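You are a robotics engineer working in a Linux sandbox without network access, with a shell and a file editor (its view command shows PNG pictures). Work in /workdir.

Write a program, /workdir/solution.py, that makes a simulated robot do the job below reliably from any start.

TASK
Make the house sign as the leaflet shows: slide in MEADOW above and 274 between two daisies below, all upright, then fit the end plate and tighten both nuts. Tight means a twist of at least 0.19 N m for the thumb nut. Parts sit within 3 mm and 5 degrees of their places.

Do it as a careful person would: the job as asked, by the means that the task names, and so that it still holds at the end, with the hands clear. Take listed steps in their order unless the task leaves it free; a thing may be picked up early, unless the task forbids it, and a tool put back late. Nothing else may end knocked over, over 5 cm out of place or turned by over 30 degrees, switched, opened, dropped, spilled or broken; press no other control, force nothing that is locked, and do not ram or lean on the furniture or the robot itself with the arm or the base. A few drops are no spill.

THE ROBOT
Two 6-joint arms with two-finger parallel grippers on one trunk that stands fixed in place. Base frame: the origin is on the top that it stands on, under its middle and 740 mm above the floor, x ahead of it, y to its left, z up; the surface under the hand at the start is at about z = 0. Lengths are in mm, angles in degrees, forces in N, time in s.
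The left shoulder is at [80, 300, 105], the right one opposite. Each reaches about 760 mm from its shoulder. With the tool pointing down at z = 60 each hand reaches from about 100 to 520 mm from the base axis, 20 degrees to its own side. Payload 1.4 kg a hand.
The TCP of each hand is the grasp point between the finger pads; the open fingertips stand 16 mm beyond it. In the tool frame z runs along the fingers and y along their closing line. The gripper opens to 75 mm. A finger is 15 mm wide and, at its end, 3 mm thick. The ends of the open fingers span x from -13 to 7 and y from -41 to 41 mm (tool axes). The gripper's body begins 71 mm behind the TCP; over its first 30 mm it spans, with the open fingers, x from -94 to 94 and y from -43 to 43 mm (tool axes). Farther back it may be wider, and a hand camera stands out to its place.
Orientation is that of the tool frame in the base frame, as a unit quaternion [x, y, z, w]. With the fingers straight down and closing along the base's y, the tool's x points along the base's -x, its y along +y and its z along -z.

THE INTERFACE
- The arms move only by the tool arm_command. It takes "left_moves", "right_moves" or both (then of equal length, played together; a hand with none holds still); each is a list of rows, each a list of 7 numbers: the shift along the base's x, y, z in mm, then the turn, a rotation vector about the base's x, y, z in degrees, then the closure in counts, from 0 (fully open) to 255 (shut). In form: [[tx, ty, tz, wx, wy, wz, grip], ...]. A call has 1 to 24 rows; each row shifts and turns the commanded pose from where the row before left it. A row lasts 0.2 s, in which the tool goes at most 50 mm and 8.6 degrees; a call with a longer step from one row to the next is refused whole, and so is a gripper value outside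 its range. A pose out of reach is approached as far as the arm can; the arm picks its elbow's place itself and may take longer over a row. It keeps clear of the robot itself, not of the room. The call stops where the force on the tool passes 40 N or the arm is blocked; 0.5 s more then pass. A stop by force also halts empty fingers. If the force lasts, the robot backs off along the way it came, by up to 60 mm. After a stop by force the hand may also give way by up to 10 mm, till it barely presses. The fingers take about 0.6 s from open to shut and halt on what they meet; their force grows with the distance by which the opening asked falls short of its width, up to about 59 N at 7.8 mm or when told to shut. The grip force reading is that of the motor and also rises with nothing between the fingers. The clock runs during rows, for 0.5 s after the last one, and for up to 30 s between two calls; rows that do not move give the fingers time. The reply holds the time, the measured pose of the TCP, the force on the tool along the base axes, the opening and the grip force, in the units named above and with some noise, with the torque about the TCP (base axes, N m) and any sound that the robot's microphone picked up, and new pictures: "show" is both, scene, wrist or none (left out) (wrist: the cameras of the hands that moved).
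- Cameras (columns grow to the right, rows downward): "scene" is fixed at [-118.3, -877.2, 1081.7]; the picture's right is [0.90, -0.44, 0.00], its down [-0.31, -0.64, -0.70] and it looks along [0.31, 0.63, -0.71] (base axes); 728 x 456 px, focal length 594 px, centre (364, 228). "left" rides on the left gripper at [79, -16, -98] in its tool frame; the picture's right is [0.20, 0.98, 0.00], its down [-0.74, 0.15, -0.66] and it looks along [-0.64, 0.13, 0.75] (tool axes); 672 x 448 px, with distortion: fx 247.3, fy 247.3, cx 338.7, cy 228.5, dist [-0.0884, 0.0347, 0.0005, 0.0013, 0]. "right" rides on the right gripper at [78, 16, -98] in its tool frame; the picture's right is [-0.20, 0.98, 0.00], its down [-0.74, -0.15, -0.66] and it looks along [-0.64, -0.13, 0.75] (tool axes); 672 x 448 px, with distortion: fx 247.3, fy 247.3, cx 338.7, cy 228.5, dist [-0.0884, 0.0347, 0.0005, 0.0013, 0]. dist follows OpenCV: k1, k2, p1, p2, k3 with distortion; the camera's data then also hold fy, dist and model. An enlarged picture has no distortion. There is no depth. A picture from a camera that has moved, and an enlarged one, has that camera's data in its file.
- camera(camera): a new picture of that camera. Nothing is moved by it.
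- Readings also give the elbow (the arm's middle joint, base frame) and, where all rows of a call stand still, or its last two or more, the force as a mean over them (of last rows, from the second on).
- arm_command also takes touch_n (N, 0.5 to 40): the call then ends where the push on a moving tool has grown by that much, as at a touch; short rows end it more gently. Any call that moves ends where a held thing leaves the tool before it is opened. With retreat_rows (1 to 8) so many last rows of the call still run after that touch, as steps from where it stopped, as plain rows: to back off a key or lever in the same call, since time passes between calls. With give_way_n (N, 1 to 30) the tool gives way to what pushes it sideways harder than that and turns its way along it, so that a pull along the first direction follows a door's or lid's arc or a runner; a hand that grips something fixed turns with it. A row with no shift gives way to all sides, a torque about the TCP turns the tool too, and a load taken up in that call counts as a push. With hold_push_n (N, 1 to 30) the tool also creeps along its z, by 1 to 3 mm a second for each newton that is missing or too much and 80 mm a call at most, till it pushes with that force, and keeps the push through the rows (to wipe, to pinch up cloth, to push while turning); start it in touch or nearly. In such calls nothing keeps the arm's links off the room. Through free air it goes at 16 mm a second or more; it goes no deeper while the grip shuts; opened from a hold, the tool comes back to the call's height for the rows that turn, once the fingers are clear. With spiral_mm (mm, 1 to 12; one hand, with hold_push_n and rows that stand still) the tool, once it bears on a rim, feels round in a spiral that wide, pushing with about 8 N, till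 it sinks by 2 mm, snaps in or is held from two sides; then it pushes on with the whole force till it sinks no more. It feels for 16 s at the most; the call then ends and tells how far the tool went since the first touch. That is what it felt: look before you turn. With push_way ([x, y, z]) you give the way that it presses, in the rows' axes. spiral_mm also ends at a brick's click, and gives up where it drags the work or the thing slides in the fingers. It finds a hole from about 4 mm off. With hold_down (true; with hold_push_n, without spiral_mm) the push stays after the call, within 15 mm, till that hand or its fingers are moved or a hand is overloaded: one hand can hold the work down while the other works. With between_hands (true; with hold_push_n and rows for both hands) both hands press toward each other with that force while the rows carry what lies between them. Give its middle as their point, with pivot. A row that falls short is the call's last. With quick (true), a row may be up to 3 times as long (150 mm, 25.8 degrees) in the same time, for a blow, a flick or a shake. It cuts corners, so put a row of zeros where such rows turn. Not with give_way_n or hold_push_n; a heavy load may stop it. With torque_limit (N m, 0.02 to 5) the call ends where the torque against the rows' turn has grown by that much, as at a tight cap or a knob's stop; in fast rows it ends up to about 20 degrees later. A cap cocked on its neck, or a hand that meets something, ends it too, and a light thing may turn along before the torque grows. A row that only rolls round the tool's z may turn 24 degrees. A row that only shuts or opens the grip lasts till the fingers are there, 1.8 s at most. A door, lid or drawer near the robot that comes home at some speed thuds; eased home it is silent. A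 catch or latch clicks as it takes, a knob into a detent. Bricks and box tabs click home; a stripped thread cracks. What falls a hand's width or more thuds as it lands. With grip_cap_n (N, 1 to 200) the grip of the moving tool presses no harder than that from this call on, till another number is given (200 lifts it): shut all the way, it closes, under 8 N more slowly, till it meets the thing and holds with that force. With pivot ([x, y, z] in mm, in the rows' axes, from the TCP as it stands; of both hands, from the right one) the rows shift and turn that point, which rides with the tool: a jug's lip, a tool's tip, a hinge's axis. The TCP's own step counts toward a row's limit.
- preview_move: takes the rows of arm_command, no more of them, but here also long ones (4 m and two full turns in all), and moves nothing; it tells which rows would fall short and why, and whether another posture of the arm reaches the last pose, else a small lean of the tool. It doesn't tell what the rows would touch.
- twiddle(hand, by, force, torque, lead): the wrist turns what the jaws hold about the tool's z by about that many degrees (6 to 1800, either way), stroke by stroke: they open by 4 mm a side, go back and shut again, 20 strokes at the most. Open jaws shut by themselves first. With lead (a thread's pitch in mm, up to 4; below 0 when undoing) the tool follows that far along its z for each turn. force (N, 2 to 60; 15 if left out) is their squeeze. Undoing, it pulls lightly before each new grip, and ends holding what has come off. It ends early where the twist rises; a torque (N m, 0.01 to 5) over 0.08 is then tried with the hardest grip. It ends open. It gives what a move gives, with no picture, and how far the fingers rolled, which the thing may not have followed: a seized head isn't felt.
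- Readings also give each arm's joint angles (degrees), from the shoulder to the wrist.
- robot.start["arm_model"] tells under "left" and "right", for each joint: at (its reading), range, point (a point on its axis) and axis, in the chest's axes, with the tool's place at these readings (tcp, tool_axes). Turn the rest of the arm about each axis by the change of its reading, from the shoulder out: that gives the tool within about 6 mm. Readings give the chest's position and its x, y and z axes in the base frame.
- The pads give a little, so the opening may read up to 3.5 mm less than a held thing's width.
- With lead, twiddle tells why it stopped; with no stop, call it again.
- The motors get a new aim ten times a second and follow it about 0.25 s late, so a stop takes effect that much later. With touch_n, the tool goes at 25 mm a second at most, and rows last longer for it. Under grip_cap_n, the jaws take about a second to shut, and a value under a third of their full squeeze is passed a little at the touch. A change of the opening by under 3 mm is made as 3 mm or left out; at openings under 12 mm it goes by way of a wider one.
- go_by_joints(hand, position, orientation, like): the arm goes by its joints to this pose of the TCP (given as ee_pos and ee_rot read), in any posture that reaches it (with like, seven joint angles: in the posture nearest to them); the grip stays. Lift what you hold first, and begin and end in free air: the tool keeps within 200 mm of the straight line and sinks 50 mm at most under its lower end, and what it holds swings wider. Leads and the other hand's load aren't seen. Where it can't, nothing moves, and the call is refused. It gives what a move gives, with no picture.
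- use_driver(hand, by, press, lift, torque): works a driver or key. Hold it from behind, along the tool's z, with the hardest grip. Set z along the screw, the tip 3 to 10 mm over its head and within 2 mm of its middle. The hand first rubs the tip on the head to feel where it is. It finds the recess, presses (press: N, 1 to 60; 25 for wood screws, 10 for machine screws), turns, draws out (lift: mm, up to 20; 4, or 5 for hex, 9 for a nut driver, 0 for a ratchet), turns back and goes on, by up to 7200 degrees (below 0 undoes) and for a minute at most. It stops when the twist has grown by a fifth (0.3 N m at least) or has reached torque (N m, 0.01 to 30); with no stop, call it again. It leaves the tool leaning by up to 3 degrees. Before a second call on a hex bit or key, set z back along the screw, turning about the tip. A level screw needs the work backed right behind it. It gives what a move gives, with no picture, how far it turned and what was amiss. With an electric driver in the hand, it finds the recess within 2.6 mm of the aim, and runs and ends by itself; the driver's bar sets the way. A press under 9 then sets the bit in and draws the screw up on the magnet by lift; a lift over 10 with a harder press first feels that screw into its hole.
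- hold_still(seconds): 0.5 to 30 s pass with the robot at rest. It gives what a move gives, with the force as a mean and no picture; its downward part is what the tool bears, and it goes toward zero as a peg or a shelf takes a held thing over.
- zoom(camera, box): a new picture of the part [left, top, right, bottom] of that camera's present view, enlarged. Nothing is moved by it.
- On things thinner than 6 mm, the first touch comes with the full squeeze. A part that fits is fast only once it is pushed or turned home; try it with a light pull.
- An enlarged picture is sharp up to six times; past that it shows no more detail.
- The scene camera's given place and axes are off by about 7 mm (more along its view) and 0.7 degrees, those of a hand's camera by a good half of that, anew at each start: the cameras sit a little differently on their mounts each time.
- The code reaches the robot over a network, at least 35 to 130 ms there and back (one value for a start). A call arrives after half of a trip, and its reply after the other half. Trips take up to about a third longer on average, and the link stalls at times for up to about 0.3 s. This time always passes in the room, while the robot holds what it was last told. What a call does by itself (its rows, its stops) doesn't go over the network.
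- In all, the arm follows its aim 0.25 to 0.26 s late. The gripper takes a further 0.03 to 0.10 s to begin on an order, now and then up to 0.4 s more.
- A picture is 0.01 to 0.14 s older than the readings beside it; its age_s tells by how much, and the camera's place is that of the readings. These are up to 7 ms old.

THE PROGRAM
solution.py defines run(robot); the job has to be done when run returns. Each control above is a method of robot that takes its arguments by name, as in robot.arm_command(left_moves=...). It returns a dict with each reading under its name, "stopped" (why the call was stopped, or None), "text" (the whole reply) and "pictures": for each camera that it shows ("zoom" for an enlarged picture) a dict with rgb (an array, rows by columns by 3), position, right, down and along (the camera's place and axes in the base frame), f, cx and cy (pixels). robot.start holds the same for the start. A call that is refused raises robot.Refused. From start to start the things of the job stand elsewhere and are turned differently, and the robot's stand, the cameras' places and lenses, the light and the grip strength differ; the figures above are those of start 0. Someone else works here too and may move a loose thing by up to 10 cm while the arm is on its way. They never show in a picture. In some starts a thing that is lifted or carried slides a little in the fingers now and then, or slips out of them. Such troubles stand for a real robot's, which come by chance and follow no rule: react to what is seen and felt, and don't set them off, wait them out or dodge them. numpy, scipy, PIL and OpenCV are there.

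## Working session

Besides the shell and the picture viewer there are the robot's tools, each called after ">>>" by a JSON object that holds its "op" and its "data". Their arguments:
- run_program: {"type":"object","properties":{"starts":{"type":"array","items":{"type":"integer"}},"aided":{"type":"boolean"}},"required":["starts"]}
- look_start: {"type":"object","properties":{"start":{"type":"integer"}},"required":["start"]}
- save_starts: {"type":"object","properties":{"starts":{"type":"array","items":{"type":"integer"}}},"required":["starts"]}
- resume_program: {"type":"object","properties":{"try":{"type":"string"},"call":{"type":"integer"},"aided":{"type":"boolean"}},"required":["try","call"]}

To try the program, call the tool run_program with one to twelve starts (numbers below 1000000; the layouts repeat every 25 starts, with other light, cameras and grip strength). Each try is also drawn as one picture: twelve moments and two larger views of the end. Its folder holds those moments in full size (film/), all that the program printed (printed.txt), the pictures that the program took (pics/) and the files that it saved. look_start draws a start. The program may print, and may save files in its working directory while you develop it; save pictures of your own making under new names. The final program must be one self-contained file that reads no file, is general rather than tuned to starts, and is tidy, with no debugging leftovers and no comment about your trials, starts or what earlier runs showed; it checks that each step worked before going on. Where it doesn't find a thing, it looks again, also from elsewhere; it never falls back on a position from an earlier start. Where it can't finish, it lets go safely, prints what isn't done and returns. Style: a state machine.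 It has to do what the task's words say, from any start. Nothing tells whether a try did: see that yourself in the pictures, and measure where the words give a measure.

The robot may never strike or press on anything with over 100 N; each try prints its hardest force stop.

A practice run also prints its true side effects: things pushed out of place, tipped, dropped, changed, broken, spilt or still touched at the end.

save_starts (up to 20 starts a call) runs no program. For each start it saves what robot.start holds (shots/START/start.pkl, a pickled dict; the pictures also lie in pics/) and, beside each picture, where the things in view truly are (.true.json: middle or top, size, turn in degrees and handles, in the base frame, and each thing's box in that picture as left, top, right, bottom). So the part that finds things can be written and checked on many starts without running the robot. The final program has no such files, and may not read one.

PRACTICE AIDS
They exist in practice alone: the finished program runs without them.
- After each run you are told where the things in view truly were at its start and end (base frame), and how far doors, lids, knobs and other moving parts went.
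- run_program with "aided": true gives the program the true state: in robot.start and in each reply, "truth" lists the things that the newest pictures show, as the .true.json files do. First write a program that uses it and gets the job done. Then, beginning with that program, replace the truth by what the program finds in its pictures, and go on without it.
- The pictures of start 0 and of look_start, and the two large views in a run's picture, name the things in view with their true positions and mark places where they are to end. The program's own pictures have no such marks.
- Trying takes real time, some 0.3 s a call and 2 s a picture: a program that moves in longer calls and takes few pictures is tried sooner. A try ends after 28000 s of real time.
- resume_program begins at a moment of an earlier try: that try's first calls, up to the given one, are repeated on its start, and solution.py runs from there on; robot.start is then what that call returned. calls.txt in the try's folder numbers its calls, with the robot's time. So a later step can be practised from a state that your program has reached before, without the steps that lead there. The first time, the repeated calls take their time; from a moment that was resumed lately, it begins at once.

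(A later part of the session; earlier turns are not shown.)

>>> {"op": "run_program", "data": {"starts": [26,36,8,9,10]}}

```text
start 26: the program ran to its end; ended at 1437 s after 941 calls; force stops 0; side effects: none; picture: runs/031_start26/film.png
truly, at the start (base frame, mm): slate sign frame middle [285.0, 283.0, 19.0], turned -88.0 degrees; letter m tile middle [242.0, -103.0, 4.0], turned 83.0 degrees; letter e tile middle [156.0, 544.0, 4.0], turned 36.0 degrees; letter a tile middle [431.0, 530.0, 4.0], turned 101.0 degrees; letter d tile middle [363.0, 3.0, 4.0], turned -175.0 degrees; letter o tile middle [73.0, 641.0, 4.0], turned 49.0 degrees; letter w tile middle [134.0, 228.0, 4.0], turned 17.0 degrees; daisy tile middle [518.0, 566.0, 4.0], turned 26.0 degrees; number two tile middle [249.0, 45.0, 4.0], turned -59.0 degrees; number seven tile middle [328.0, 551.0, 4.0], turned 10.0 degrees; number four tile middle [40.0, 131.0, 4.0], turned 0.0 degrees; daisy tile middle [405.0, -126.0, 4.0], turned -5.0 degrees; end plate middle [430.0, 292.0, 10.0], turned -180.0 degrees; thumb nut middle [329.0, 489.0, 7.0], turned -76.0 degrees; thumb nut middle [451.0, 157.0, 7.0], turned -124.0 degrees; cloud picture tile middle [412.0, -267.0, 5.0], turned -177.0 degrees
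truly, at the end (base frame, mm): slate sign frame middle [285.0, 283.0, 19.0], turned -88.0 degrees; letter m tile middle [315.0, 373.0, 18.0], turned -88.0 degrees; letter e tile middle [317.0, 338.0, 18.0], turned -88.0 degrees; letter a tile middle [318.0, 303.0, 18.0], turned -88.0 degrees; letter d tile middle [319.0, 268.0, 18.0], turned -88.0 degrees; letter o tile middle [320.0, 233.0, 18.0], turned -88.0 degrees; letter w tile middle [321.0, 199.0, 18.0], turned -88.0 degrees; daisy tile middle [255.0, 200.0, 18.0], turned -88.0 degrees; number two tile middle [251.0, 325.0, 18.0], turned -88.0 degrees; number seven tile middle [253.0, 283.0, 18.0], turned -88.0 degrees; number four tile middle [254.0, 242.0, 18.0], turned -88.0 degrees; daisy tile middle [250.0, 367.0, 18.0], turned -88.0 degrees; end plate middle [289.0, 152.0, 28.0], turned 92.0 degrees; thumb nut middle [356.0, 155.0, 32.0], turned 114.0 degrees; thumb nut middle [222.0, 150.0, 32.0], turned -18.0 degrees; pennant picture tile middle [224.0, -455.0, 5.0], turned -94.0 degrees
The sign is assembled and both nuts are tight.

start 36: the program ran to its end; ended at 1134 s after 736 calls; force stops 0; side effects: none; picture: runs/031_start36/film.png
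truly, at the start (base frame, mm): slate sign frame middle [337.0, 339.0, 19.0], turned -86.0 degrees; letter m tile middle [229.0, 131.0, 4.0], turned -76.0 degrees; letter e tile middle [143.0, 359.0, 4.0], turned 11.0 degrees; letter a tile middle [459.0, 660.0, 4.0], turned -39.0 degrees; letter d tile middle [155.0, 278.0, 4.0], turned 176.0 degrees; letter o tile middle [247.0, 648.0, 4.0], turned -155.0 degrees; letter w tile middle [400.0, 68.0, 4.0], turned 36.0 degrees; daisy tile middle [562.0, 613.0, 4.0], turned -112.0 degrees; number two tile middle [205.0, -62.0, 4.0], turned -68.0 degrees; number seven tile middle [459.0, 562.0, 4.0], turned -81.0 degrees; number four tile middle [627.0, -56.0, 4.0], turned 132.0 degrees; daisy tile middle [344.0, -33.0, 4.0], turned 152.0 degrees; end plate middle [477.0, 347.0, 10.0], turned -5.0 degrees; thumb nut middle [503.0, 482.0, 7.0], turned 58.0 degrees; thumb nut middle [460.0, 142.0, 7.0], turned -113.0 degrees; sun picture tile middle [368.0, -267.0, 5.0], turned 2.0 degrees
truly, at the end (base frame, mm): slate sign frame middle [337.0, 339.0, 19.0], turned -86.0 degrees; letter m tile middle [363.0, 430.0, 18.0], turned -86.0 degrees; letter e tile middle [366.0, 395.0, 18.0], turned -86.0 degrees; letter a tile middle [368.0, 360.0, 18.0], turned -86.0 degrees; letter d tile middle [371.0, 326.0, 18.0], turned -86.0 degrees; letter o tile middle [374.0, 291.0, 18.0], turned -86.0 degrees; letter w tile middle [377.0, 256.0, 18.0], turned -86.0 degrees; daisy tile middle [310.0, 255.0, 18.0], turned -86.0 degrees; number two tile middle [301.0, 380.0, 18.0], turned -86.0 degrees; number seven tile middle [304.0, 338.0, 18.0], turned -86.0 degrees; number four tile middle [308.0, 296.0, 18.0], turned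 -86.0 degrees; daisy tile middle [297.0, 421.0, 18.0], turned -86.0 degrees; end plate middle [348.0, 208.0, 28.0], turned -86.0 degrees; thumb nut middle [281.0, 204.0, 32.0], turned 149.0 degrees; thumb nut middle [414.0, 214.0, 32.0], turned 45.0 degrees; pennant picture tile middle [274.0, -455.0, 5.0], turned -94.0 degrees
The sign is assembled and both nuts are tight.

start 8: the program ran to its end; ended at 1112 s after 760 calls; force stops 0; side effects: none; picture: runs/031_start8/film.png
truly, at the start (base frame, mm): slate sign frame middle [324.0, 210.0, 19.0], turned -90.0 degrees; letter m tile middle [237.0, -81.0, 4.0], turned -130.0 degrees; letter e tile middle [227.0, 562.0, 4.0], turned 173.0 degrees; letter a tile middle [463.0, 511.0, 4.0], turned 26.0 degrees; letter d tile middle [327.0, -224.0, 4.0], turned 107.0 degrees; letter o tile middle [177.0, 263.0, 4.0], turned -23.0 degrees; letter w tile middle [382.0, -83.0, 4.0], turned -107.0 degrees; daisy tile middle [214.0, 472.0, 4.0], turned 31.0 degrees; number two tile middle [329.0, -4.0, 4.0], turned 85.0 degrees; number seven tile middle [308.0, 613.0, 4.0], turned 17.0 degrees; number four tile middle [453.0, -158.0, 4.0], turned -79.0 degrees; end plate middle [493.0, 206.0, 10.0], turned -172.0 degrees; thumb nut middle [444.0, 381.0, 7.0], turned -122.0 degrees; thumb nut middle [438.0, 67.0, 7.0], turned -99.0 degrees; sun picture tile middle [368.0, -367.0, 5.0], turned 2.0 degrees; cloud picture tile middle [462.0, -367.0, 5.0], turned -177.0 degrees
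truly, at the end (base frame, mm): slate sign frame middle [325.0, 210.0, 19.0], turned -90.0 degrees; letter m tile middle [357.0, 298.0, 18.0], turned -90.0 degrees; letter e tile middle [357.0, 264.0, 18.0], turned -90.0 degrees; letter a tile middle [357.0, 229.0, 18.0], turned -90.0 degrees; letter d tile middle [358.0, 194.0, 18.0], turned -90.0 degrees; letter o tile middle [358.0, 159.0, 18.0], turned -90.0 degrees; letter w tile middle [358.0, 124.0, 18.0], turned -90.0 degrees; daisy tile middle [292.0, 127.0, 18.0], turned -90.0 degrees; number two tile middle [292.0, 253.0, 18.0], turned -90.0 degrees; number seven tile middle [292.0, 211.0, 18.0], turned -90.0 degrees; number four tile middle [292.0, 169.0, 18.0], turned -90.0 degrees; daisy tile middle [291.0, 294.0, 18.0], turned -90.0 degrees; end plate middle [325.0, 79.0, 28.0], turned 91.0 degrees; thumb nut middle [259.0, 79.0, 32.0], turned 42.0 degrees; pennant picture tile middle [274.0, -555.0, 5.0], turned -94.0 degrees; goldfish picture tile middle [274.0, -461.0, 5.0], turned 177.0 degrees
The sign is assembled and both nuts are tight.

start 9: the program ran to its end; ended at 660 s after 421 calls; force stops 0; side effects: none; picture: runs/031_start9/film.png
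truly, at the start (base frame, mm): slate sign frame middle [332.0, 210.0, 19.0], turned -92.0 degrees; letter m tile middle [392.0, -94.0, 4.0], turned 135.0 degrees; letter e tile middle [166.0, 263.0, 4.0], turned 173.0 degrees; letter a tile middle [318.0, 439.0, 4.0], turned 103.0 degrees; letter d tile middle [80.0, 73.0, 4.0], turned -170.0 degrees; letter o tile middle [226.0, 456.0, 4.0], turned -20.0 degrees; letter w tile middle [180.0, 137.0, 4.0], turned 132.0 degrees; daisy tile middle [649.0, 521.0, 4.0], turned 27.0 degrees; number two tile middle [117.0, -25.0, 4.0], turned -132.0 degrees; number seven tile middle [468.0, 464.0, 4.0], turned -119.0 degrees; number four tile middle [490.0, -67.0, 4.0], turned 70.0 degrees; daisy tile middle [249.0, -197.0, 4.0], turned -9.0 degrees; end plate middle [482.0, 227.0, 10.0], turned -3.0 degrees; thumb nut middle [393.0, 423.0, 7.0], turned -126.0 degrees; thumb nut middle [403.0, -4.0, 7.0], turned -131.0 degrees; sun picture tile middle [368.0, -367.0, 5.0], turned 2.0 degrees
truly, at the end (base frame, mm): slate sign frame middle [288.0, 169.0, 19.0], turned -99.0 degrees; letter m tile middle [333.0, 242.0, 18.0], turned -99.0 degrees; letter e tile middle [328.0, 208.0, 18.0], turned -99.0 degrees; letter a tile middle [323.0, 174.0, 18.0], turned -99.0 degrees; letter d tile middle [317.0, 139.0, 18.0], turned -99.0 degrees; letter o tile middle [312.0, 105.0, 18.0], turned -99.0 degrees; letter w tile middle [306.0, 67.0, 18.0], turned -99.0 degrees; daisy tile middle [649.0, 521.0, 4.0], turned 27.0 degrees; number two tile middle [117.0, -25.0, 4.0], turned -132.0 degrees; number seven tile middle [468.0, 464.0, 4.0], turned -119.0 degrees; number four tile middle [490.0, -67.0, 4.0], turned 70.0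 degrees; daisy tile middle [249.0, -197.0, 4.0], turned -9.0 degrees; end plate middle [482.0, 227.0, 10.0], turned -3.0 degrees; thumb nut middle [393.0, 423.0, 7.0], turned -126.0 degrees; thumb nut middle [403.0, -4.0, 7.0], turned -131.0 degrees; sun picture tile middle [368.0, -367.0, 5.0], turned 2.0 degrees
Stopped, since the fingers met something on the way down. Not in place: the W tile, the daisy tile, the 2 tile, the 7 tile, the 4 tile, the daisy tile, the end plate, a thumb nut, a thumb nut

start 10: the program ran to its end; ended at 1097 s after 733 calls; force stops 0; side effects: none; picture: runs/031_start10/film.png
truly, at the start (base frame, mm): slate sign frame middle [219.0, 528.0, 19.0], turned -176.0 degrees; letter m tile middle [425.0, 267.0, 4.0], turned 151.0 degrees; letter e tile middle [451.0, 716.0, 4.0], turned -88.0 degrees; letter a tile middle [146.0, 673.0, 4.0], turned -179.0 degrees; letter d tile middle [306.0, 364.0, 4.0], turned -58.0 degrees; letter o tile middle [97.0, 750.0, 4.0], turned 66.0 degrees; daisy tile middle [299.0, 698.0, 4.0], turned 170.0 degrees; number two tile middle [389.0, 117.0, 4.0], turned 38.0 degrees; number seven tile middle [545.0, 721.0, 4.0], turned 85.0 degrees; number four tile middle [199.0, 113.0, 4.0], turned 31.0 degrees; daisy tile middle [143.0, 202.0, 4.0], turned -21.0 degrees; end plate middle [460.0, 444.0, 10.0], turned 0.0 degrees; thumb nut middle [425.0, 606.0, 7.0], turned -49.0 degrees; thumb nut middle [455.0, 169.0, 7.0], turned -180.0 degrees; starfish picture tile middle [368.0, -261.0, 5.0], turned -93.0 degrees; lighthouse picture tile middle [368.0, -355.0, 5.0], turned -4.0 degrees
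truly, at the end (base frame, mm): slate sign frame middle [218.0, 528.0, 19.0], turned -176.0 degrees; letter m tile middle [308.0, 502.0, 18.0], turned -176.0 degrees; letter e tile middle [274.0, 499.0, 18.0], turned -176.0 degrees; letter a tile middle [239.0, 497.0, 18.0], turned -176.0 degrees; letter d tile middle [204.0, 495.0, 18.0], turned -176.0 degrees; letter o tile middle [170.0, 492.0, 18.0], turned -176.0 degrees; letter w tile middle [135.0, 489.0, 18.0], turned -176.0 degrees; daisy tile middle [301.0, 567.0, 18.0], turned -176.0 degrees; number two tile middle [259.0, 565.0, 18.0], turned -176.0 degrees; number seven tile middle [217.0, 562.0, 18.0], turned -176.0 degrees; number four tile middle [176.0, 558.0, 18.0], turned -176.0 degrees; daisy tile middle [134.0, 556.0, 18.0], turned -176.0 degrees; end plate middle [87.0, 520.0, 28.0], turned 4.0 degrees; thumb nut middle [83.0, 587.0, 32.0], turned 132.0 degrees; thumb nut middle [92.0, 453.0, 32.0], turned -77.0 degrees; pennant picture tile middle [274.0, -355.0, 5.0], turned -94.0 degrees
The sign is assembled and both nuts are tight.
```

```bash
cd /workdir; for s in 26 36 8 9 10; do echo == $s; grep -n -E "SETBACK|take_again|^drag" runs/031_start$s/log.txt | cut -c1-160 | head -24; done; grep -n "^frame" runs/031_start9/log.txt | head -40 | cut -c1-100
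```

```text
== 26
84:SETBACK the A tile does not sit well in the hand
175:drag left 0.68 92.04 20.00 120.00
181:dragged [-12.4  19.4   3.9] 6.01 [-1.9, 2.6, 5.4]
235:SETBACK the frame is not seen where it was
609:SETBACK a thumb nut does not go onto the studs
== 36
33:drag left 0.69 175.93 20.00 120.00
39:dragged [-21.4  -4.3   3.7] 5.65 [-3.6, -0.6, 5.9]
85:-- take_again A #164 309s
115:drag left 0.72 506.31 20.00 120.00
121:dragged [-7.5  3.5 -3.6] 2.17 [-1.3, 1.2, 1.4]
126:SETBACK the D tile is not seen where it was
326:SETBACK the 4 tile is not seen where it was
333:drag right 1.17 387.71 30.00 -90.00
339:dragged [17.3  7.1 15.4] 5.42 [2.4, 1.5, 1.6]
== 8
277:-- take_again 7 #409 594s
337:SETBACK the daisy tile is not seen where it was
386:SETBACK the end plate does not go down on the studs
397:SETBACK the end plate does not go down on the studs
409:SETBACK the end plate does not go down on the studs
== 9
47:drag left 0.68 473.01 20.00 120.00
53:dragged [-12.5  16.8   3.3] 5.53 [-1.8, 1.7, 5.9]
214:SETBACK the W tile is not seen in the frame
220:SETBACK the W tile is not seen in the frame
233:SETBACK the fingers met something on the way down
243:SETBACK the fingers met something on the way down
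253:SETBACK the fingers met something on the way down
263:SETBACK the fingers met something on the way down
273:SETBACK the fingers met something on the way down
283:SETBACK the fingers met something on the way down
295:SETBACK the left arm stopped: stopped in row 6 (left hand): the held thing left the tool; the commanded pose is now the measured one
302:drag left 6.05 230.30 10.00 -90.00
305:SETBACK the W tile is not seen where it was
318:SETBACK the fingers met something on the way down
328:SETBACK the fingers met something on the way down
338:SETBACK the fingers met something on the way down
== 10
97:SETBACK the A tile is not seen in the frame
103:SETBACK the A tile is not seen in the frame
118:SETBACK the D tile is not seen where it was
275:drag left 1.40 400.00 40.00 -60.00
281:dragged [9.  6.1 3.9] 2.63 [3.0, 2.1, 0.3]
30:frame v005 0.97/409 [-1.4  1.5  0.6 -0.  -0.   0.4]
33:frame v006 0.95/436 [-0.9  0.1  0.9 -0.2  0.   0.3]
42:frame v008 0.96/426 [-0.8  1.   1.6 -0.2 -0.2  0.3]
66:frame v013 0.96/401 [-1.   0.4 -0.4 -0.2  0.1  0.4]
69:frame v014 0.95/413 [-0.3  0.3  0.5  0.   0.   0.2]
78:frame v016 0.94/425 [-0.7  0.4  1.4 -0.2 -0.2  0.1]
106:frame v022 0.94/410 [ 0.8 -1.  -0.9 -0.1  0.3  0.1]
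109:frame v023 0.95/397 [ 0.7 -0.5  1.  -0.2 -0.  -0.1]
118:frame v025 0.95/431 [-0.5  0.6  1.2 -0.1 -0.2  0.1]
146:frame v031 0.97/409 [-0.7  0.2 -0.4 -0.1  0.1  0.3]
149:frame v032 0.94/415 [-0.3  0.1  1.  -0.3 -0.   0.1]
158:frame v034 0.96/423 [-0.5  0.7  1.3 -0.1 -0.2  0.1]
173:frame v038 0.95/406 [ 0.7 -1.2 -0.4 -0.   0.1 -0.2]
176:frame v039 0.96/427 [-0.1  0.  -0.   0.1  0.   0.1]
185:frame v041 0.95/425 [-0.4  0.1  1.1 -0.2 -0.2  0.1]
200:frame v045 0.96/402 [-1.   0.1 -0.8 -0.   0.1  0.2]
203:frame v046 0.96/422 [-0.1 -0.2  0.   0.1  0.1 -0. ]
212:frame v048 0.94/434 [ 0.1  0.6  0.8  0.1 -0.2  0. ]
218:frame v050 0.98/439 [ 1.2 -0.6  1.   0.1 -0.1 -0.1]
```

```bash
cd /workdir; sed -n '195,345p' runs/031_start9/log.txt | cut -c1-220
```

```text
gap 33.70 35.00
-- carry W #283 451s
to True [127.4  33.2  14.4] 0.00
-- lay_tile W #284 456s
hold v044 1.00/79 [ 0.3  0.1 -0.2  0.7 -0.1 -0.1]
frame v045 0.96/402 [-1.   0.1 -0.8 -0.   0.1  0.2]
lowered [ 1.1 -1.2  2.3] 0.27 [-1.2, -0.8, 1.6]
-- check_tile W #294 467s
frame v046 0.96/422 [-0.1 -0.2  0.   0.1  0.1 -0. ]
inspect v047 0.99/97 [127.5  34.7  13.2  -0.    0.4   0.3] left 0
-- slide_tile W #297 470s
lowered [ 1.1 -0.7  0.5] 0.31 [1.9, -1.7, 1.4]
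push 130.48 [2.1 0.6 3.7] [1.7, -1.5, 0.5]
push 115.98 [3.5 1.3 4.3] [2.1, -2.0, 0.0]
push 101.49 [6.4 2.6 6.1] [3.2, -3.5, 1.5]
push 87.00 [6.8 2.4 5.8] [0.1, -1.8, 0.9]
-- check_tile W #306 481s
frame v048 0.94/434 [ 0.1  0.6  0.8  0.1 -0.2  0. ]
inspect v049 None None left 0
SETBACK the W tile is not seen in the frame
-- recover W #309 484s
-- choose W #310 484s
-- check_tile W #310 484s
frame v050 0.98/439 [ 1.2 -0.6  1.   0.1 -0.1 -0.1]
inspect v051 None None left 15
SETBACK the W tile is not seen in the frame
-- recover W #313 487s
-- choose W #314 488s
-- search W #314 488s
around v052 0.85/111 W [370.  104.    6.9]
-- choose W #317 491s
grip left 35.00 30 6.41 [370.  104.    6.9]
-- approach W #317 492s
measure v053 0.88/114 0.88/114
at [-1.4 -3.   7.3 -2.7  4.2 -0.8]
-- grasp W #319 494s
lowered [ 0.4 -0.8  6.4] 0.37 [-1.7, 0.0, 7.5]
lowered [ 0.7 -0.3  7.6] 0.27 [-2.0, -0.7, 9.0]
SETBACK the fingers met something on the way down
-- recover W #322 497s
-- choose W #325 500s
grip right 35.00 30 1.36 [366.6 106.1  13.9]
-- approach W #325 500s
measure v054 0.88/114 0.88/114
at [ 1.1 -0.2 -0.9 -0.  -0.1  0. ]
-- grasp W #328 505s
lowered [0.5 0.4 6.9] 0.29 [0.4, 1.6, 4.6]
lowered [ 1.1 -0.5  7.9] 0.34 [-1.1, -2.0, 3.9]
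SETBACK the fingers met something on the way down
-- recover W #331 508s
-- choose W #334 512s
grip right 35.00 -15 3.42 [366.4 105.   13. ]
-- approach W #334 512s
measure v055 0.90/117
at [-0.8 -1.4  0.1 -2.5  1.4  0.5]
-- grasp W #337 516s
lowered [0.4 1.  7.4] 0.31 [-0.5, 0.3, 4.2]
lowered [0.4 1.  8.7] 0.30 [-1.3, 0.6, 4.7]
SETBACK the fingers met something on the way down
-- recover W #340 519s
-- choose W #343 522s
grip left 35.00 0 7.50 [365.  105.9  13.1]
-- approach W #343 524s
measure v056 0.91/118
at [-0.1  1.2 -0.3  0.7 -0.5 -0.3]
-- grasp W #347 530s
lowered [ 0.7 -0.5  7.4] 0.27 [2.8, -1.3, 6.9]
lowered [1.5 0.6 8.9] 0.33 [2.7, -1.6, 8.4]
SETBACK the fingers met something on the way down
-- recover W #350 533s
-- choose W #353 535s
grip left 35.00 15 7.79 [366.2 106.   12.7]
-- approach W #353 536s
measure v057 0.89/116 0.89/116 0.83/108
at [ 0.   0.6  1.3  0.4 -1.1  0.2]
-- grasp W #355 539s
lowered [-0.4 -0.   6.3] 0.09 [1.5, -0.7, 7.3]
lowered [-0.   0.7  7.8] 0.14 [0.4, -1.0, 8.4]
SETBACK the fingers met something on the way down
-- recover W #358 541s
-- choose W #361 544s
grip right 35.00 30 8.65 [366.9 105.9  13.9]
-- approach W #361 545s
measure v058 0.88/114 0.88/115
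at [ 0.9 -0.2 -0.2  0.8  0.3 -0.5]
-- grasp W #364 550s
lowered [2.1 1.6 5.9] 0.41 [0.1, -0.3, 4.6]
lowered [1.1 2.3 7.8] 1.27 [1.5, 2.2, 3.5]
SETBACK the fingers met something on the way down
-- recover W #369 554s
-- choose W #372 557s
grip left 35.00 30 8.70 [366.6 105.   13.7]
-- approach W #372 559s
measure v059 0.89/116 0.89/116
at [-1.8  0.3  0.2  0.7  0.1  0.2]
-- grasp W #375 563s
lowered [ 1.4 -3.3  2.4] 0.34 [0.2, -0.1, 0.3]
gap 33.70 35.00
-- carry W #379 567s
to False [300.   0.   0.] -90.00
SETBACK the left arm stopped: stopped in row 6 (left hand): the held thing left the tool; the commanded pose is now the measured one
-- recover W #380 571s
-- choose W #383 572s
-- search W #383 572s
around v060 0.94/120 W [313.9  73.1   5.7]
-- choose W #388 577s
grip right 35.00 15 9.43 [313.9  73.1   0. ]
drag left 6.05 230.30 10.00 -90.00
-- approach W #388 580s
measure v061 None
SETBACK the W tile is not seen where it was
-- recover W #391 585s
-- choose W #391 585s
-- search W #391 585s
around v062 1.00/130 0.98/127 A [329.7 172.5   6.9] W [312.1  64.3   8.3]
-- choose W #394 588s
grip right 55.00 15 7.61 [312.1  64.3   8.3]
-- approach W #394 590s
measure v063 0.87/113 0.85/111
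at [-3.9 -4.   2.7  4.2  7.8  1.3]
-- grasp W #397 595s
lowered [ 0.2 -1.3 13.7] 0.47 [-0.4, 0.5, 8.0]
lowered [-0.7 -0.7 15.1] 0.35 [-1.2, -1.2, 7.8]
SETBACK the fingers met something on the way down
-- recover W #401 599s
-- choose W #403 601s
grip right 35.00 15 1.19 [309.2  69.2  10.7]
-- approach W #403 601s
measure v064 0.86/112 0.86/112
at [ 3.1  3.6  1.7 -0.7  0.1 -0.3]
-- grasp W #405 604s
lowered [0.6 2.5 7.6] 0.71 [1.5, 1.8, 7.0]
lowered [1.4 2.  9.1] 0.77 [0.4, 0.5, 6.8]
SETBACK the fingers met something on the way down
-- recover W #409 607s
-- choose W #411 609s
grip left 55.00 0 3.44 [312.2  65.5  12.4]
-- approach W #411 610s
measure v065 0.85/110 0.84/109
at [ 1.2 -2.1 -2.5  1.1 -1.3  0.2]
-- grasp W #414 616s
lowered [ 0.9 -0.7 14.7] 0.65 [1.6, -2.4, 11.7]
lowered [ 2.2  0.4 16.1] 0.76 [-0.1, -2.8, 12.2]
SETBACK the fingers met something on the way down
-- give_up W #417 619s
-- finish W #417 619s
```

```bash
cd /workdir; wc -l src/*.py; cat src/i_job.py
```

```text
   107 src/a_math.py
   239 src/b_arm.py
   164 src/c_shapes.py
   177 src/d_view.py
   269 src/e_find.py
   357 src/f_world.py
   346 src/g_plan.py
   183 src/h_work.py
   402 src/i_job.py
  2244 total


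# ---------------------------------------------------------------- the job

INWARD_VIEWS = ((-12, 0), (-25, -90), (-50, 0), (-70, 90))
OUTWARD_VIEWS = ((25, 90), (55, 0), (70, -90))
SCENE_BOXES = ([0, 0, 400, 250], [328, 0, 728, 250], [0, 206, 400, 456], [328, 206, 728, 456])
PUSH_TO = 87.0
FREE, STIFF, TIGHT = range(3)
STIFF_TWIST, TIGHT_TWIST, FULL_TWIST = 0.25, 0.27, 0.35
PATIENCE = 12


class Job(Worker):
    """The state machine. Each state is a method that returns the next state; a Setback leads to `recover`."""

    def __init__(self, robot):
        super().__init__(robot)
        self.visits, self.trouble = collections.Counter(), None
        self.mark = self.target = self.pull = None
        self.empty_places, self.pushed, self.turned, self.feel = [], False, 0, FREE

    def run(self, state):
        while state:
            self.visits[state.__name__] += 1
            if self.visits[state.__name__] > PATIENCE and state != self.choose:
                state = self.give_up
            try:
                note("--", state.__name__, self.steps and self.step.label)
                state = state()
            except (Setback, self.robot.Refused) as trouble:
                note("SETBACK", trouble)
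                self.trouble, state = trouble, self.recover

    # -- finding

    def survey(self):
        """Calibrate the cameras and the arms, and find all the parts and the room around them."""
        world, parks = self.world, self.planner.parks

        def clear_air(arm, posture):
            return self.planner.hazard(arm, posture, OPEN) < 3.5
        for arm in world.arms:
            self.go(arm, parks.setdefault(arm, lookout(arm, arm.side * arm.q[0])))
        wide, close = [world.look()], [world.look(box=part) for part in SCENE_BOXES]
        for arm in world.arms:
            whole, parts = self.scan(arm, [lookout(arm, *view) for view in INWARD_VIEWS])
            world.find_mount(arm, whole, parts)
            wide, close = wide + whole, close + parts
        world.take_in_tiles(close)
        world.draw_map(wide + close, ("frame",))
        for arm in world.arms:
            postures = [lookout(arm, *view) for view in OUTWARD_VIEWS]
            azimuths = [azimuth for azimuth in range(-10, 51, 10) if clear_air(arm, lookout(arm, azimuth))]
            parks[arm] = lookout(arm, max(azimuths)) if azimuths else parks[arm]
            whole, parts = self.scan(arm, list(itertools.takewhile(lambda q: clear_air(arm, q), postures)))
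            world.take_in_tiles(parts)
            wide, close = wide + whole, close + parts
        world.draw_map(wide + close, ("frame", "plate", "nut"))
        note("marks", *[f"{m.label}:{len(m.sightings)}" for m in world.marks], [float(parks[a][0]) for a in world.arms])
        return self.choose

    def choose(self):
        """Decide how the present step goes on."""
        if not self.steps:
            return self.finish
        if not self.world.all(self.world.frame_label):
            return self.search
        if self.stage == HELD:
            return self.carry
        if self.stage == LAID:
            return {"plate": self.check_plate, "nut": self.check_nut}.get(self.step.label, self.check_tile)
        plans = [(*self.planner.choose_grip(self.step, mark), mark) for mark in self.world.all(self.step.label)]
        if not plans:
            return self.search
        self.grip, effort, self.mark = min(plans, key=lambda plan: plan[1])
        note("grip", self.grip.arm.name, self.grip.width, self.grip.lean, effort, self.mark.pose[:3, 3])
        may_drag = not isinstance(self.mark, Perch) and (self.visits["drag"] < 3 or not np.isfinite(effort))
        self.grip, self.pull = may_drag and self.planner.choose_drag(self.mark) or (self.grip, None)
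        if self.pull is None and not np.isfinite(effort):
            self.world.retire(self.mark)
            raise Setback(f"{self.step} is out of reach")
        return self.approach

    def search(self):
        """Look for the frame or the step's thing: first where it was last, then all over the table."""
        world = self.world
        label = self.step.label if world.all(world.frame_label) else world.frame_label
        near = world.last_seen.get(label, np.mean([mark.pose for mark in world.marks] or [shift(300)], 0))
        for arm, tool, place in self.planner.vantages(near[:2, 3]):
            self.travel(arm, tool, OPEN)
            if any(self.take_in(fit) for fit in world.look_around(arm, label, place)):
                return self.choose
        self.trouble = f"the {label} is not found" if label == world.frame_label else f"{self.step} is not found"
        return self.give_up

    def take_in(self, fit):
        """Note where a thing has been found; False if it is a part of the sign, or has twice been a mistake."""
        if fit.label == self.world.frame_label:
            self.world.record(fit, 20)
            return True
        local = inv(self.world.frame.pose) @ fit.pose
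        if self.step.on_track(local):
            self.stage, self.rest = LAID, local
            return True
        fixed = inside(self.world.frame, fit.pose, 0) and local[0, 3] < -CHANNEL_END
        if (fixed or any(step.label == fit.label and step.on_track(local) for step in self.done)
                or sum(apart(fit.pose, T) < 12 for T in self.empty_places) > 1):
            return False
        self.world.record_close(fit)
        return True

    # -- fetching

    def approach(self):
        """Hover over the thing and see that it is still there."""
        mark, spread = self.mark, ASKEW if isinstance(self.mark, Perch) else NEAR
        self.travel(self.arm, hover(mark.pose) @ self.grip.hold, self.grip.gap)
        view = self.close_up(mark.pose, 30)
        fits = [fit_known(view, mark.label, mark.pose, spread)]
        if not fits[0] or fits[0].share < 0.9:
            fits += find(view, mark.label, mark.pose[:2, 3], SHAPES[mark.label].half.max() + 45, spread, mark.pose[2, 3])
        note("measure", view, fits)
        fit = min((fit for fit in fits if fit and fit.label == mark.label),
                  key=lambda fit: apart(fit.pose, mark.pose) - 20 * fit.share, default=None)
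        if not fit or not mark.matches(fit.pose, 20):
            self.world.retire(mark)
            if fit and self.take_in(fit):
                return self.choose
            self.empty_places.append(mark.pose)
            raise Blocked(f"{self.step} is not seen where it was")
        self.target = fit.pose if spread is ASKEW else levelled(fit.pose)
        self.target = self.target @ turn(2, yaw_of(mark.pose) - yaw_of(mark.facing(fit.pose)))
        note("at", untwist(inv(mark.pose) @ self.target))
        mark.add(fit)
        self.world.calibrate(1)
        return self.grasp if self.pull is None else self.drag

    def drag(self):
        """Press the shut fingertips on the thing and draw it toward the arm."""
        arm, tool = self.arm, self.target @ self.grip.hold
        pressed = shift(z=-min(6 + 3 * self.visits["drag"], 15)) @ tool
        arm.settle(shift(z=14) @ tool, within=2.5)
        path = arm.solve(shift(*np.linspace(0, self.pull, int(length(self.pull) / 10) + 2).T) @ pressed)
        arm.follow(arm.straight(pressed, pace=5), free=False)
        touched = arm.tool()
        note("pressed", self.pull, *arm.miss(tool), arm.reply[arm.name + "_wrist_force"], 180 - tilt_of(tool))
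        arm.follow(path[~np.isnan(path[:, 0])], free=False)
        note("dragged", *arm.miss(shift(*self.pull) @ tool), arm.reply[arm.name + "_wrist_force"])
        self.planner.shunned.append(self.aim)
        self.world.retire(self.mark)
        self.world.marks.append(Mark(self.mark.label, shift(*arm.miss(touched)[0]) @ self.target))
        self.rise(arm)
        return self.choose

    def grasp(self):
        grip, arm = self.grip, self.arm
        tool = self.target @ grip.hold
        arm.settle(shift(z=16) @ tool, within=1.6)
        if self.lower(tool, pace=6) > 2.5 and self.lower(shift(z=-1.5) @ tool, pace=3) > 6.5:
            raise Blocked("the fingers met something on the way down")
        self.pinch()
        self.world.retire(self.mark)
        self.stage, frame = HELD, self.world.frame
        under_lips = CHANNEL_END + 4 - apply(inv(frame.pose) @ self.target, SHAPES[grip.label].hull())[:, 0].min()
        if grip.label in WIDTHS and 0 < under_lips < 20 and inside(frame, self.target, 0):
            arm.follow(arm.straight(shift(*under_lips * frame.pose[:3, 0]) @ arm.tool(), pace=3), free=False)
        self.rise(arm)
        return self.carry

    def carry(self):
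        """Take the held thing over the frame, or over a place for a new grip."""
        self.grip.fits_frame &= self.grip.tries < 3
        in_frame, self.target = self.planner.choose_place(self.step, self.grip)
        note("to", in_frame, self.target[:3, 3], yaw_of(self.target))
        self.travel(self.arm, hover(self.world.frame.pose @ self.target if in_frame else self.target) @ self.grip.hold)
        if not self.grip.holds():
            raise Setback(f"{self.step} has slipped")
        if not in_frame:
            return self.put_down
        return {"plate": self.lay_plate, "nut": self.set_nut}.get(self.step.label, self.lay_tile)

    def put_down(self):
        """Put the thing on the table, to take it up with a better grip."""
        grip, measured = self.grip, self.measure_hold()
        if self.lower(shift(z=max(-1, -grip.tips())) @ self.target @ grip.hold, pace=6) > 5.5 and measured:
            self.world.room.bare &= ~footprint(self.target, 40)
            raise Setback("the place on the table is taken")
        self.world.marks.append(Mark(grip.label, self.arm.tool() @ inv(grip.hold)))
        self.release(LOOSE)
        return self.choose

    def take_again(self):
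        """The thing lies badly in the frame and has to be taken up once more."""
        self.world.marks.append(Perch(self.step.label, self.seen @ self.rest))
        self.stage = LOOSE
        return self.choose

    # -- tiles

    def lay_tile(self):
        """Lay the tile between the low rails in front of its channel."""
        self.line_up()
        tool = self.seen @ self.target @ self.grip.hold
        self.arm.settle(shift(z=7) @ tool)
        if self.lower(shift(z=-1.5) @ tool, pace=3) > 7.5:
            raise Setback("something lies in front of the channel")
        self.rest, self.pushed = self.target, False
        self.release(LAID)
        return self.check_tile

    def check_tile(self):
        """See whether the tile is far enough in its channel, or else lies so that it can be slid in."""
        step, half = self.step, WIDTHS[self.step.label] / 2
        ends = shift((PUSH_TO, self.rest[0, 3] + half + 7), step.laid[1, 3], FLOOR)
        self.inspect(IN_CHANNEL if self.rest[0, 3] - half < CHANNEL_END - 8 else ASKEW, *ends)
        x, y = self.rest[:2, 3]
        if x + half < CHANNEL_END + (0.6 if step.last else -6):
            return self.advance
        askew = tilt_of(self.rest) / 12 + abs(y - step.laid[1, 3]) / 3.5 > 1 or abs(yaw_of(self.rest)) > 6
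        if x - half > CHANNEL_END - 7 and (askew or self.pushed):
            return self.take_again
        return self.slide_tile

    def slide_tile(self):
        """Push the tile, and those before it, along the channel with the shut fingertips."""
        arm, y, half = self.arm, self.step.laid[1, 3], WIDTHS[self.step.label] / 2

        def behind(rear, lift=0):
            return self.seen @ shift(rear, y, FLOOR + lift) @ self.grip.hold
        rear = self.rest[0, 3] + half
        arm.follow(arm.straight(behind(rear + 7, 30)))
        arm.settle(behind(rear + 7, 10), within=1.5)
        if self.lower(behind(rear + 7), pace=5) > 4:
            raise Blocked("the fingers do not get behind the tile")
        end, self.pushed = PUSH_TO - min(3 * (self.visits["slide_tile"] - 1), 6), True
        for stop in np.linspace(rear, end, int((rear - end) / 16) + 2)[1:]:
            arm.follow(arm.straight(behind(stop), pace=6), free=False)
            reached = stop + arm.miss(behind(stop))[0] @ self.seen[:3, 0]
            note("push", stop, self.seen[:3, :3].T @ arm.miss(behind(stop))[0], arm.reply[arm.name + "_wrist_force"])
            self.rest = shift(min(rear, reached + 4) - half, y, FLOOR)
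            if reached - stop > 12:
                break
        arm.follow(arm.straight(behind(reached + 8, 1), pace=6), free=False)
        self.rise(arm)
        return self.check_tile

    # -- the end plate

    def lay_plate(self):
        """Lower the end plate over both studs."""
        self.line_up()
        place = self.seen @ self.target
        self.thread_on(shift(z=STUD_TOP - RAIL_TOP) @ place)
        if self.lower(self.seen @ shift(0.8, 0, -2) @ self.target @ self.grip.hold, pace=3) > 9:
            raise Setback("the end plate does not go down on the studs")
        self.rest = self.target
        self.release(LAID, by=14)
        return self.check_plate

    def check_plate(self):
        """See whether the plate lies flat on the rails."""
        self.inspect(ON_STUDS)
        offset = self.rest[:3, 3] - self.step.laid[:3, 3]
        if tilt_of(self.rest) > 2.5 or length(offset[:2]) > 2.8 or offset[2] > 3:
            return self.take_again
        self.world.close_frame()
        return self.advance

    # -- nuts

    def set_nut(self):
        """Slide the nut onto the tip of its stud."""
        view = self.line_up().without([apply(self.arm.tool() @ inv(self.grip.hold), SHAPES["nut"].hull(1.2))])
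        foot = self.seen @ shift(z=-STUD_TOP) @ self.target
        stud = fit_stud(view, inv(view.camera) @ foot)
        note("stud", view, [stud], stud and (inv(self.seen) @ stud.pose)[:3, 3])
        if not stud and self.visits["set_nut"] < 3:
            raise Blocked("the stud is not seen")
        self.thread_on((stud.pose if stud else foot) @ shift(z=STUD_TOP))
        self.rest, self.turned, self.feel = shift(z=-6) @ self.target, 0, FREE
        self.release(LAID, by=12)
        return self.check_nut

    def check_nut(self):
        """See that the nut sits on its stud, and once it feels tight, that it is down on the plate."""
        self.inspect(ON_STUD)
        offset = self.rest[:3, 3] - self.step.final[:3, 3]
        if length(offset[:2]) > 7:
            return self.take_again
        if self.feel == TIGHT and (offset[2] < 3.5 or self.turned > 1800):
            return self.advance
        return self.turn_nut if self.feel == FREE else self.tighten_nut

    def around_nut(self):
        """Bring the open fingers around the nut; the arc of tool poses for turning it, and the index of this one."""
        arm = self.arm
        arc = self.planner.arc(arm, self.seen @ shift(*self.rest[:2, 3]))
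        note("arc", len(arc) * ARC_STEP, arm.name, len(arc) and 180 - tilt_of(arc[0]))
        if len(arc) < 6:
            raise Blocked("there is no room to turn the nut")
        at = min(np.abs(wrap(yaw_of(arc) - yaw_of(arm.tool()))).argmin(), max(len(arc) - 9, 0))
        self.travel(arm, shift(z=28) @ arc[at], NUT_GAP)
        arm.settle(shift(z=20) @ arc[at], within=1.5)
        if self.lower(arc[at], pace=6) > 4:
            raise Blocked("the fingers do not get around the nut")
        return arc, at

    def leave_nut(self, feel):
        self.feel, self.rest = feel, self.step.final
        self.arm.set_gap(NUT_GAP)
        self.rise(self.arm)
        return self.check_nut

    def turn_nut(self):
        """Run the nut down stroke by stroke, until the twist stops the hand."""
        arm, (arc, at), turned = self.arm, self.around_nut(), self.turned
        pressed, back = arm.solve(shift(z=-min(2 + turned // 2500, 5)) @ arc), arm.solve(arc)
        with contextlib.suppress(Resisted):
            while self.turned < turned + 2800:
                self.aim = arm, arc[0]
                arm.set_gap(NUT_GAP)
                arm.follow(back[:at + 1:2][::-1], free=False, quick=True)
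                self.pinch()
                self.aim, at = (arm, arc[-1]), len(arc) - 1
                arm.follow(pressed[::-2][::-1][1:], free=False, quick=True, torque_limit=STIFF_TWIST)
                self.turned += at * ARC_STEP
                note("stroke", self.turned, arm.miss(arc[at])[0], arm.reply[arm.name + "_moment"], arm.reply[arm.name + "_wrist_force"], arm.gap)
        self.turned += np.abs(back - arm.q).max(1).argmin() * ARC_STEP
        if turned + 200 < self.turned < 2800:
            self.visits.clear()
        return self.leave_nut(STIFF)

    def tighten_nut(self):
        """Turn on in small steps and read the twist; the fingers bite hardest once on every facet of the rim."""
        arm, (arc, at), hardest = self.arm, self.around_nut(), 0
        axis = shift(*(self.seen @ self.rest)[:3, 3])
        self.pinch()
        for angle in np.arange(3, min(46, (len(arc) - 1 - at) * ARC_STEP + 1), 3):
            arm.follow(arm.solve(axis @ turn(2, [-angle]) @ inv(axis) @ arc[at]), free=False)
            hardest = max(hardest, arm.reply[arm.name + "_moment"][2])
            note("twist", angle, arm.reply[arm.name + "_moment"], wrap(yaw_of(arm.tool()) - yaw_of(arc[at])) + angle, arm.gap)
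            if hardest >= FULL_TWIST:
                break
        return self.leave_nut(TIGHT if hardest >= TIGHT_TWIST else FREE)

    # -- going on, and ending

    def advance(self):
        """The step is done."""
        self.done.append(self.steps.pop(0))
        self.stage, self.empty_places, self.turned, self.feel = LOOSE, [], 0, FREE
        self.visits.clear()
        return self.choose

    def recover(self):
        """See whether the hand still has its thing, shun a pose that did not work, and back off upward."""
        if self.stage == HELD:
            self.arm.set_gap(0)
            if not self.grip.holds():
                self.lose(self.arm.tool())
                self.aim = None
        if isinstance(self.trouble, Blocked) and self.aim:
            self.planner.shunned.append(self.aim)
        self.aim = None
        for arm in self.world.arms:
            if not len(self.load(arm)) and 5 < arm.gap < OPEN - 2:
                arm.set_gap(min(arm.gap + 10, OPEN))
            self.rise(arm)
        return self.choose if self.world.room else self.survey

    def give_up(self):
        """Put down what is held, and tell what is not done."""
        attempt = contextlib.suppress(Setback, self.robot.Refused)
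        if self.stage == HELD:
            self.grip.fits_frame = False
            with attempt:
                self.rise(self.arm)
                self.carry()
            with attempt:
                tool = self.arm.tool()
                self.lower(shift(z=-apply(tool, self.load(self.arm))[:, 2].min()) @ tool, pace=6)
            with attempt:
                self.release(LOOSE)
        print(f"Stopped, since {self.trouble or 'a step keeps failing'}. Not in place:", ", ".join(map(str, self.steps)))
        return self.finish

    def finish(self):
        """Take both hands clear."""
        for arm, park in self.planner.parks.items():
            with contextlib.suppress(Setback, self.robot.Refused):
                if arm.gap > 5:
                    arm.set_gap(min(arm.gap + 10, OPEN))
                self.rise(arm)
                self.go(arm, park)
        if not self.steps:
            print("The sign is assembled and both nuts are tight.")


def run(robot):
    job = Job(robot)
    job.run(job.survey)
```

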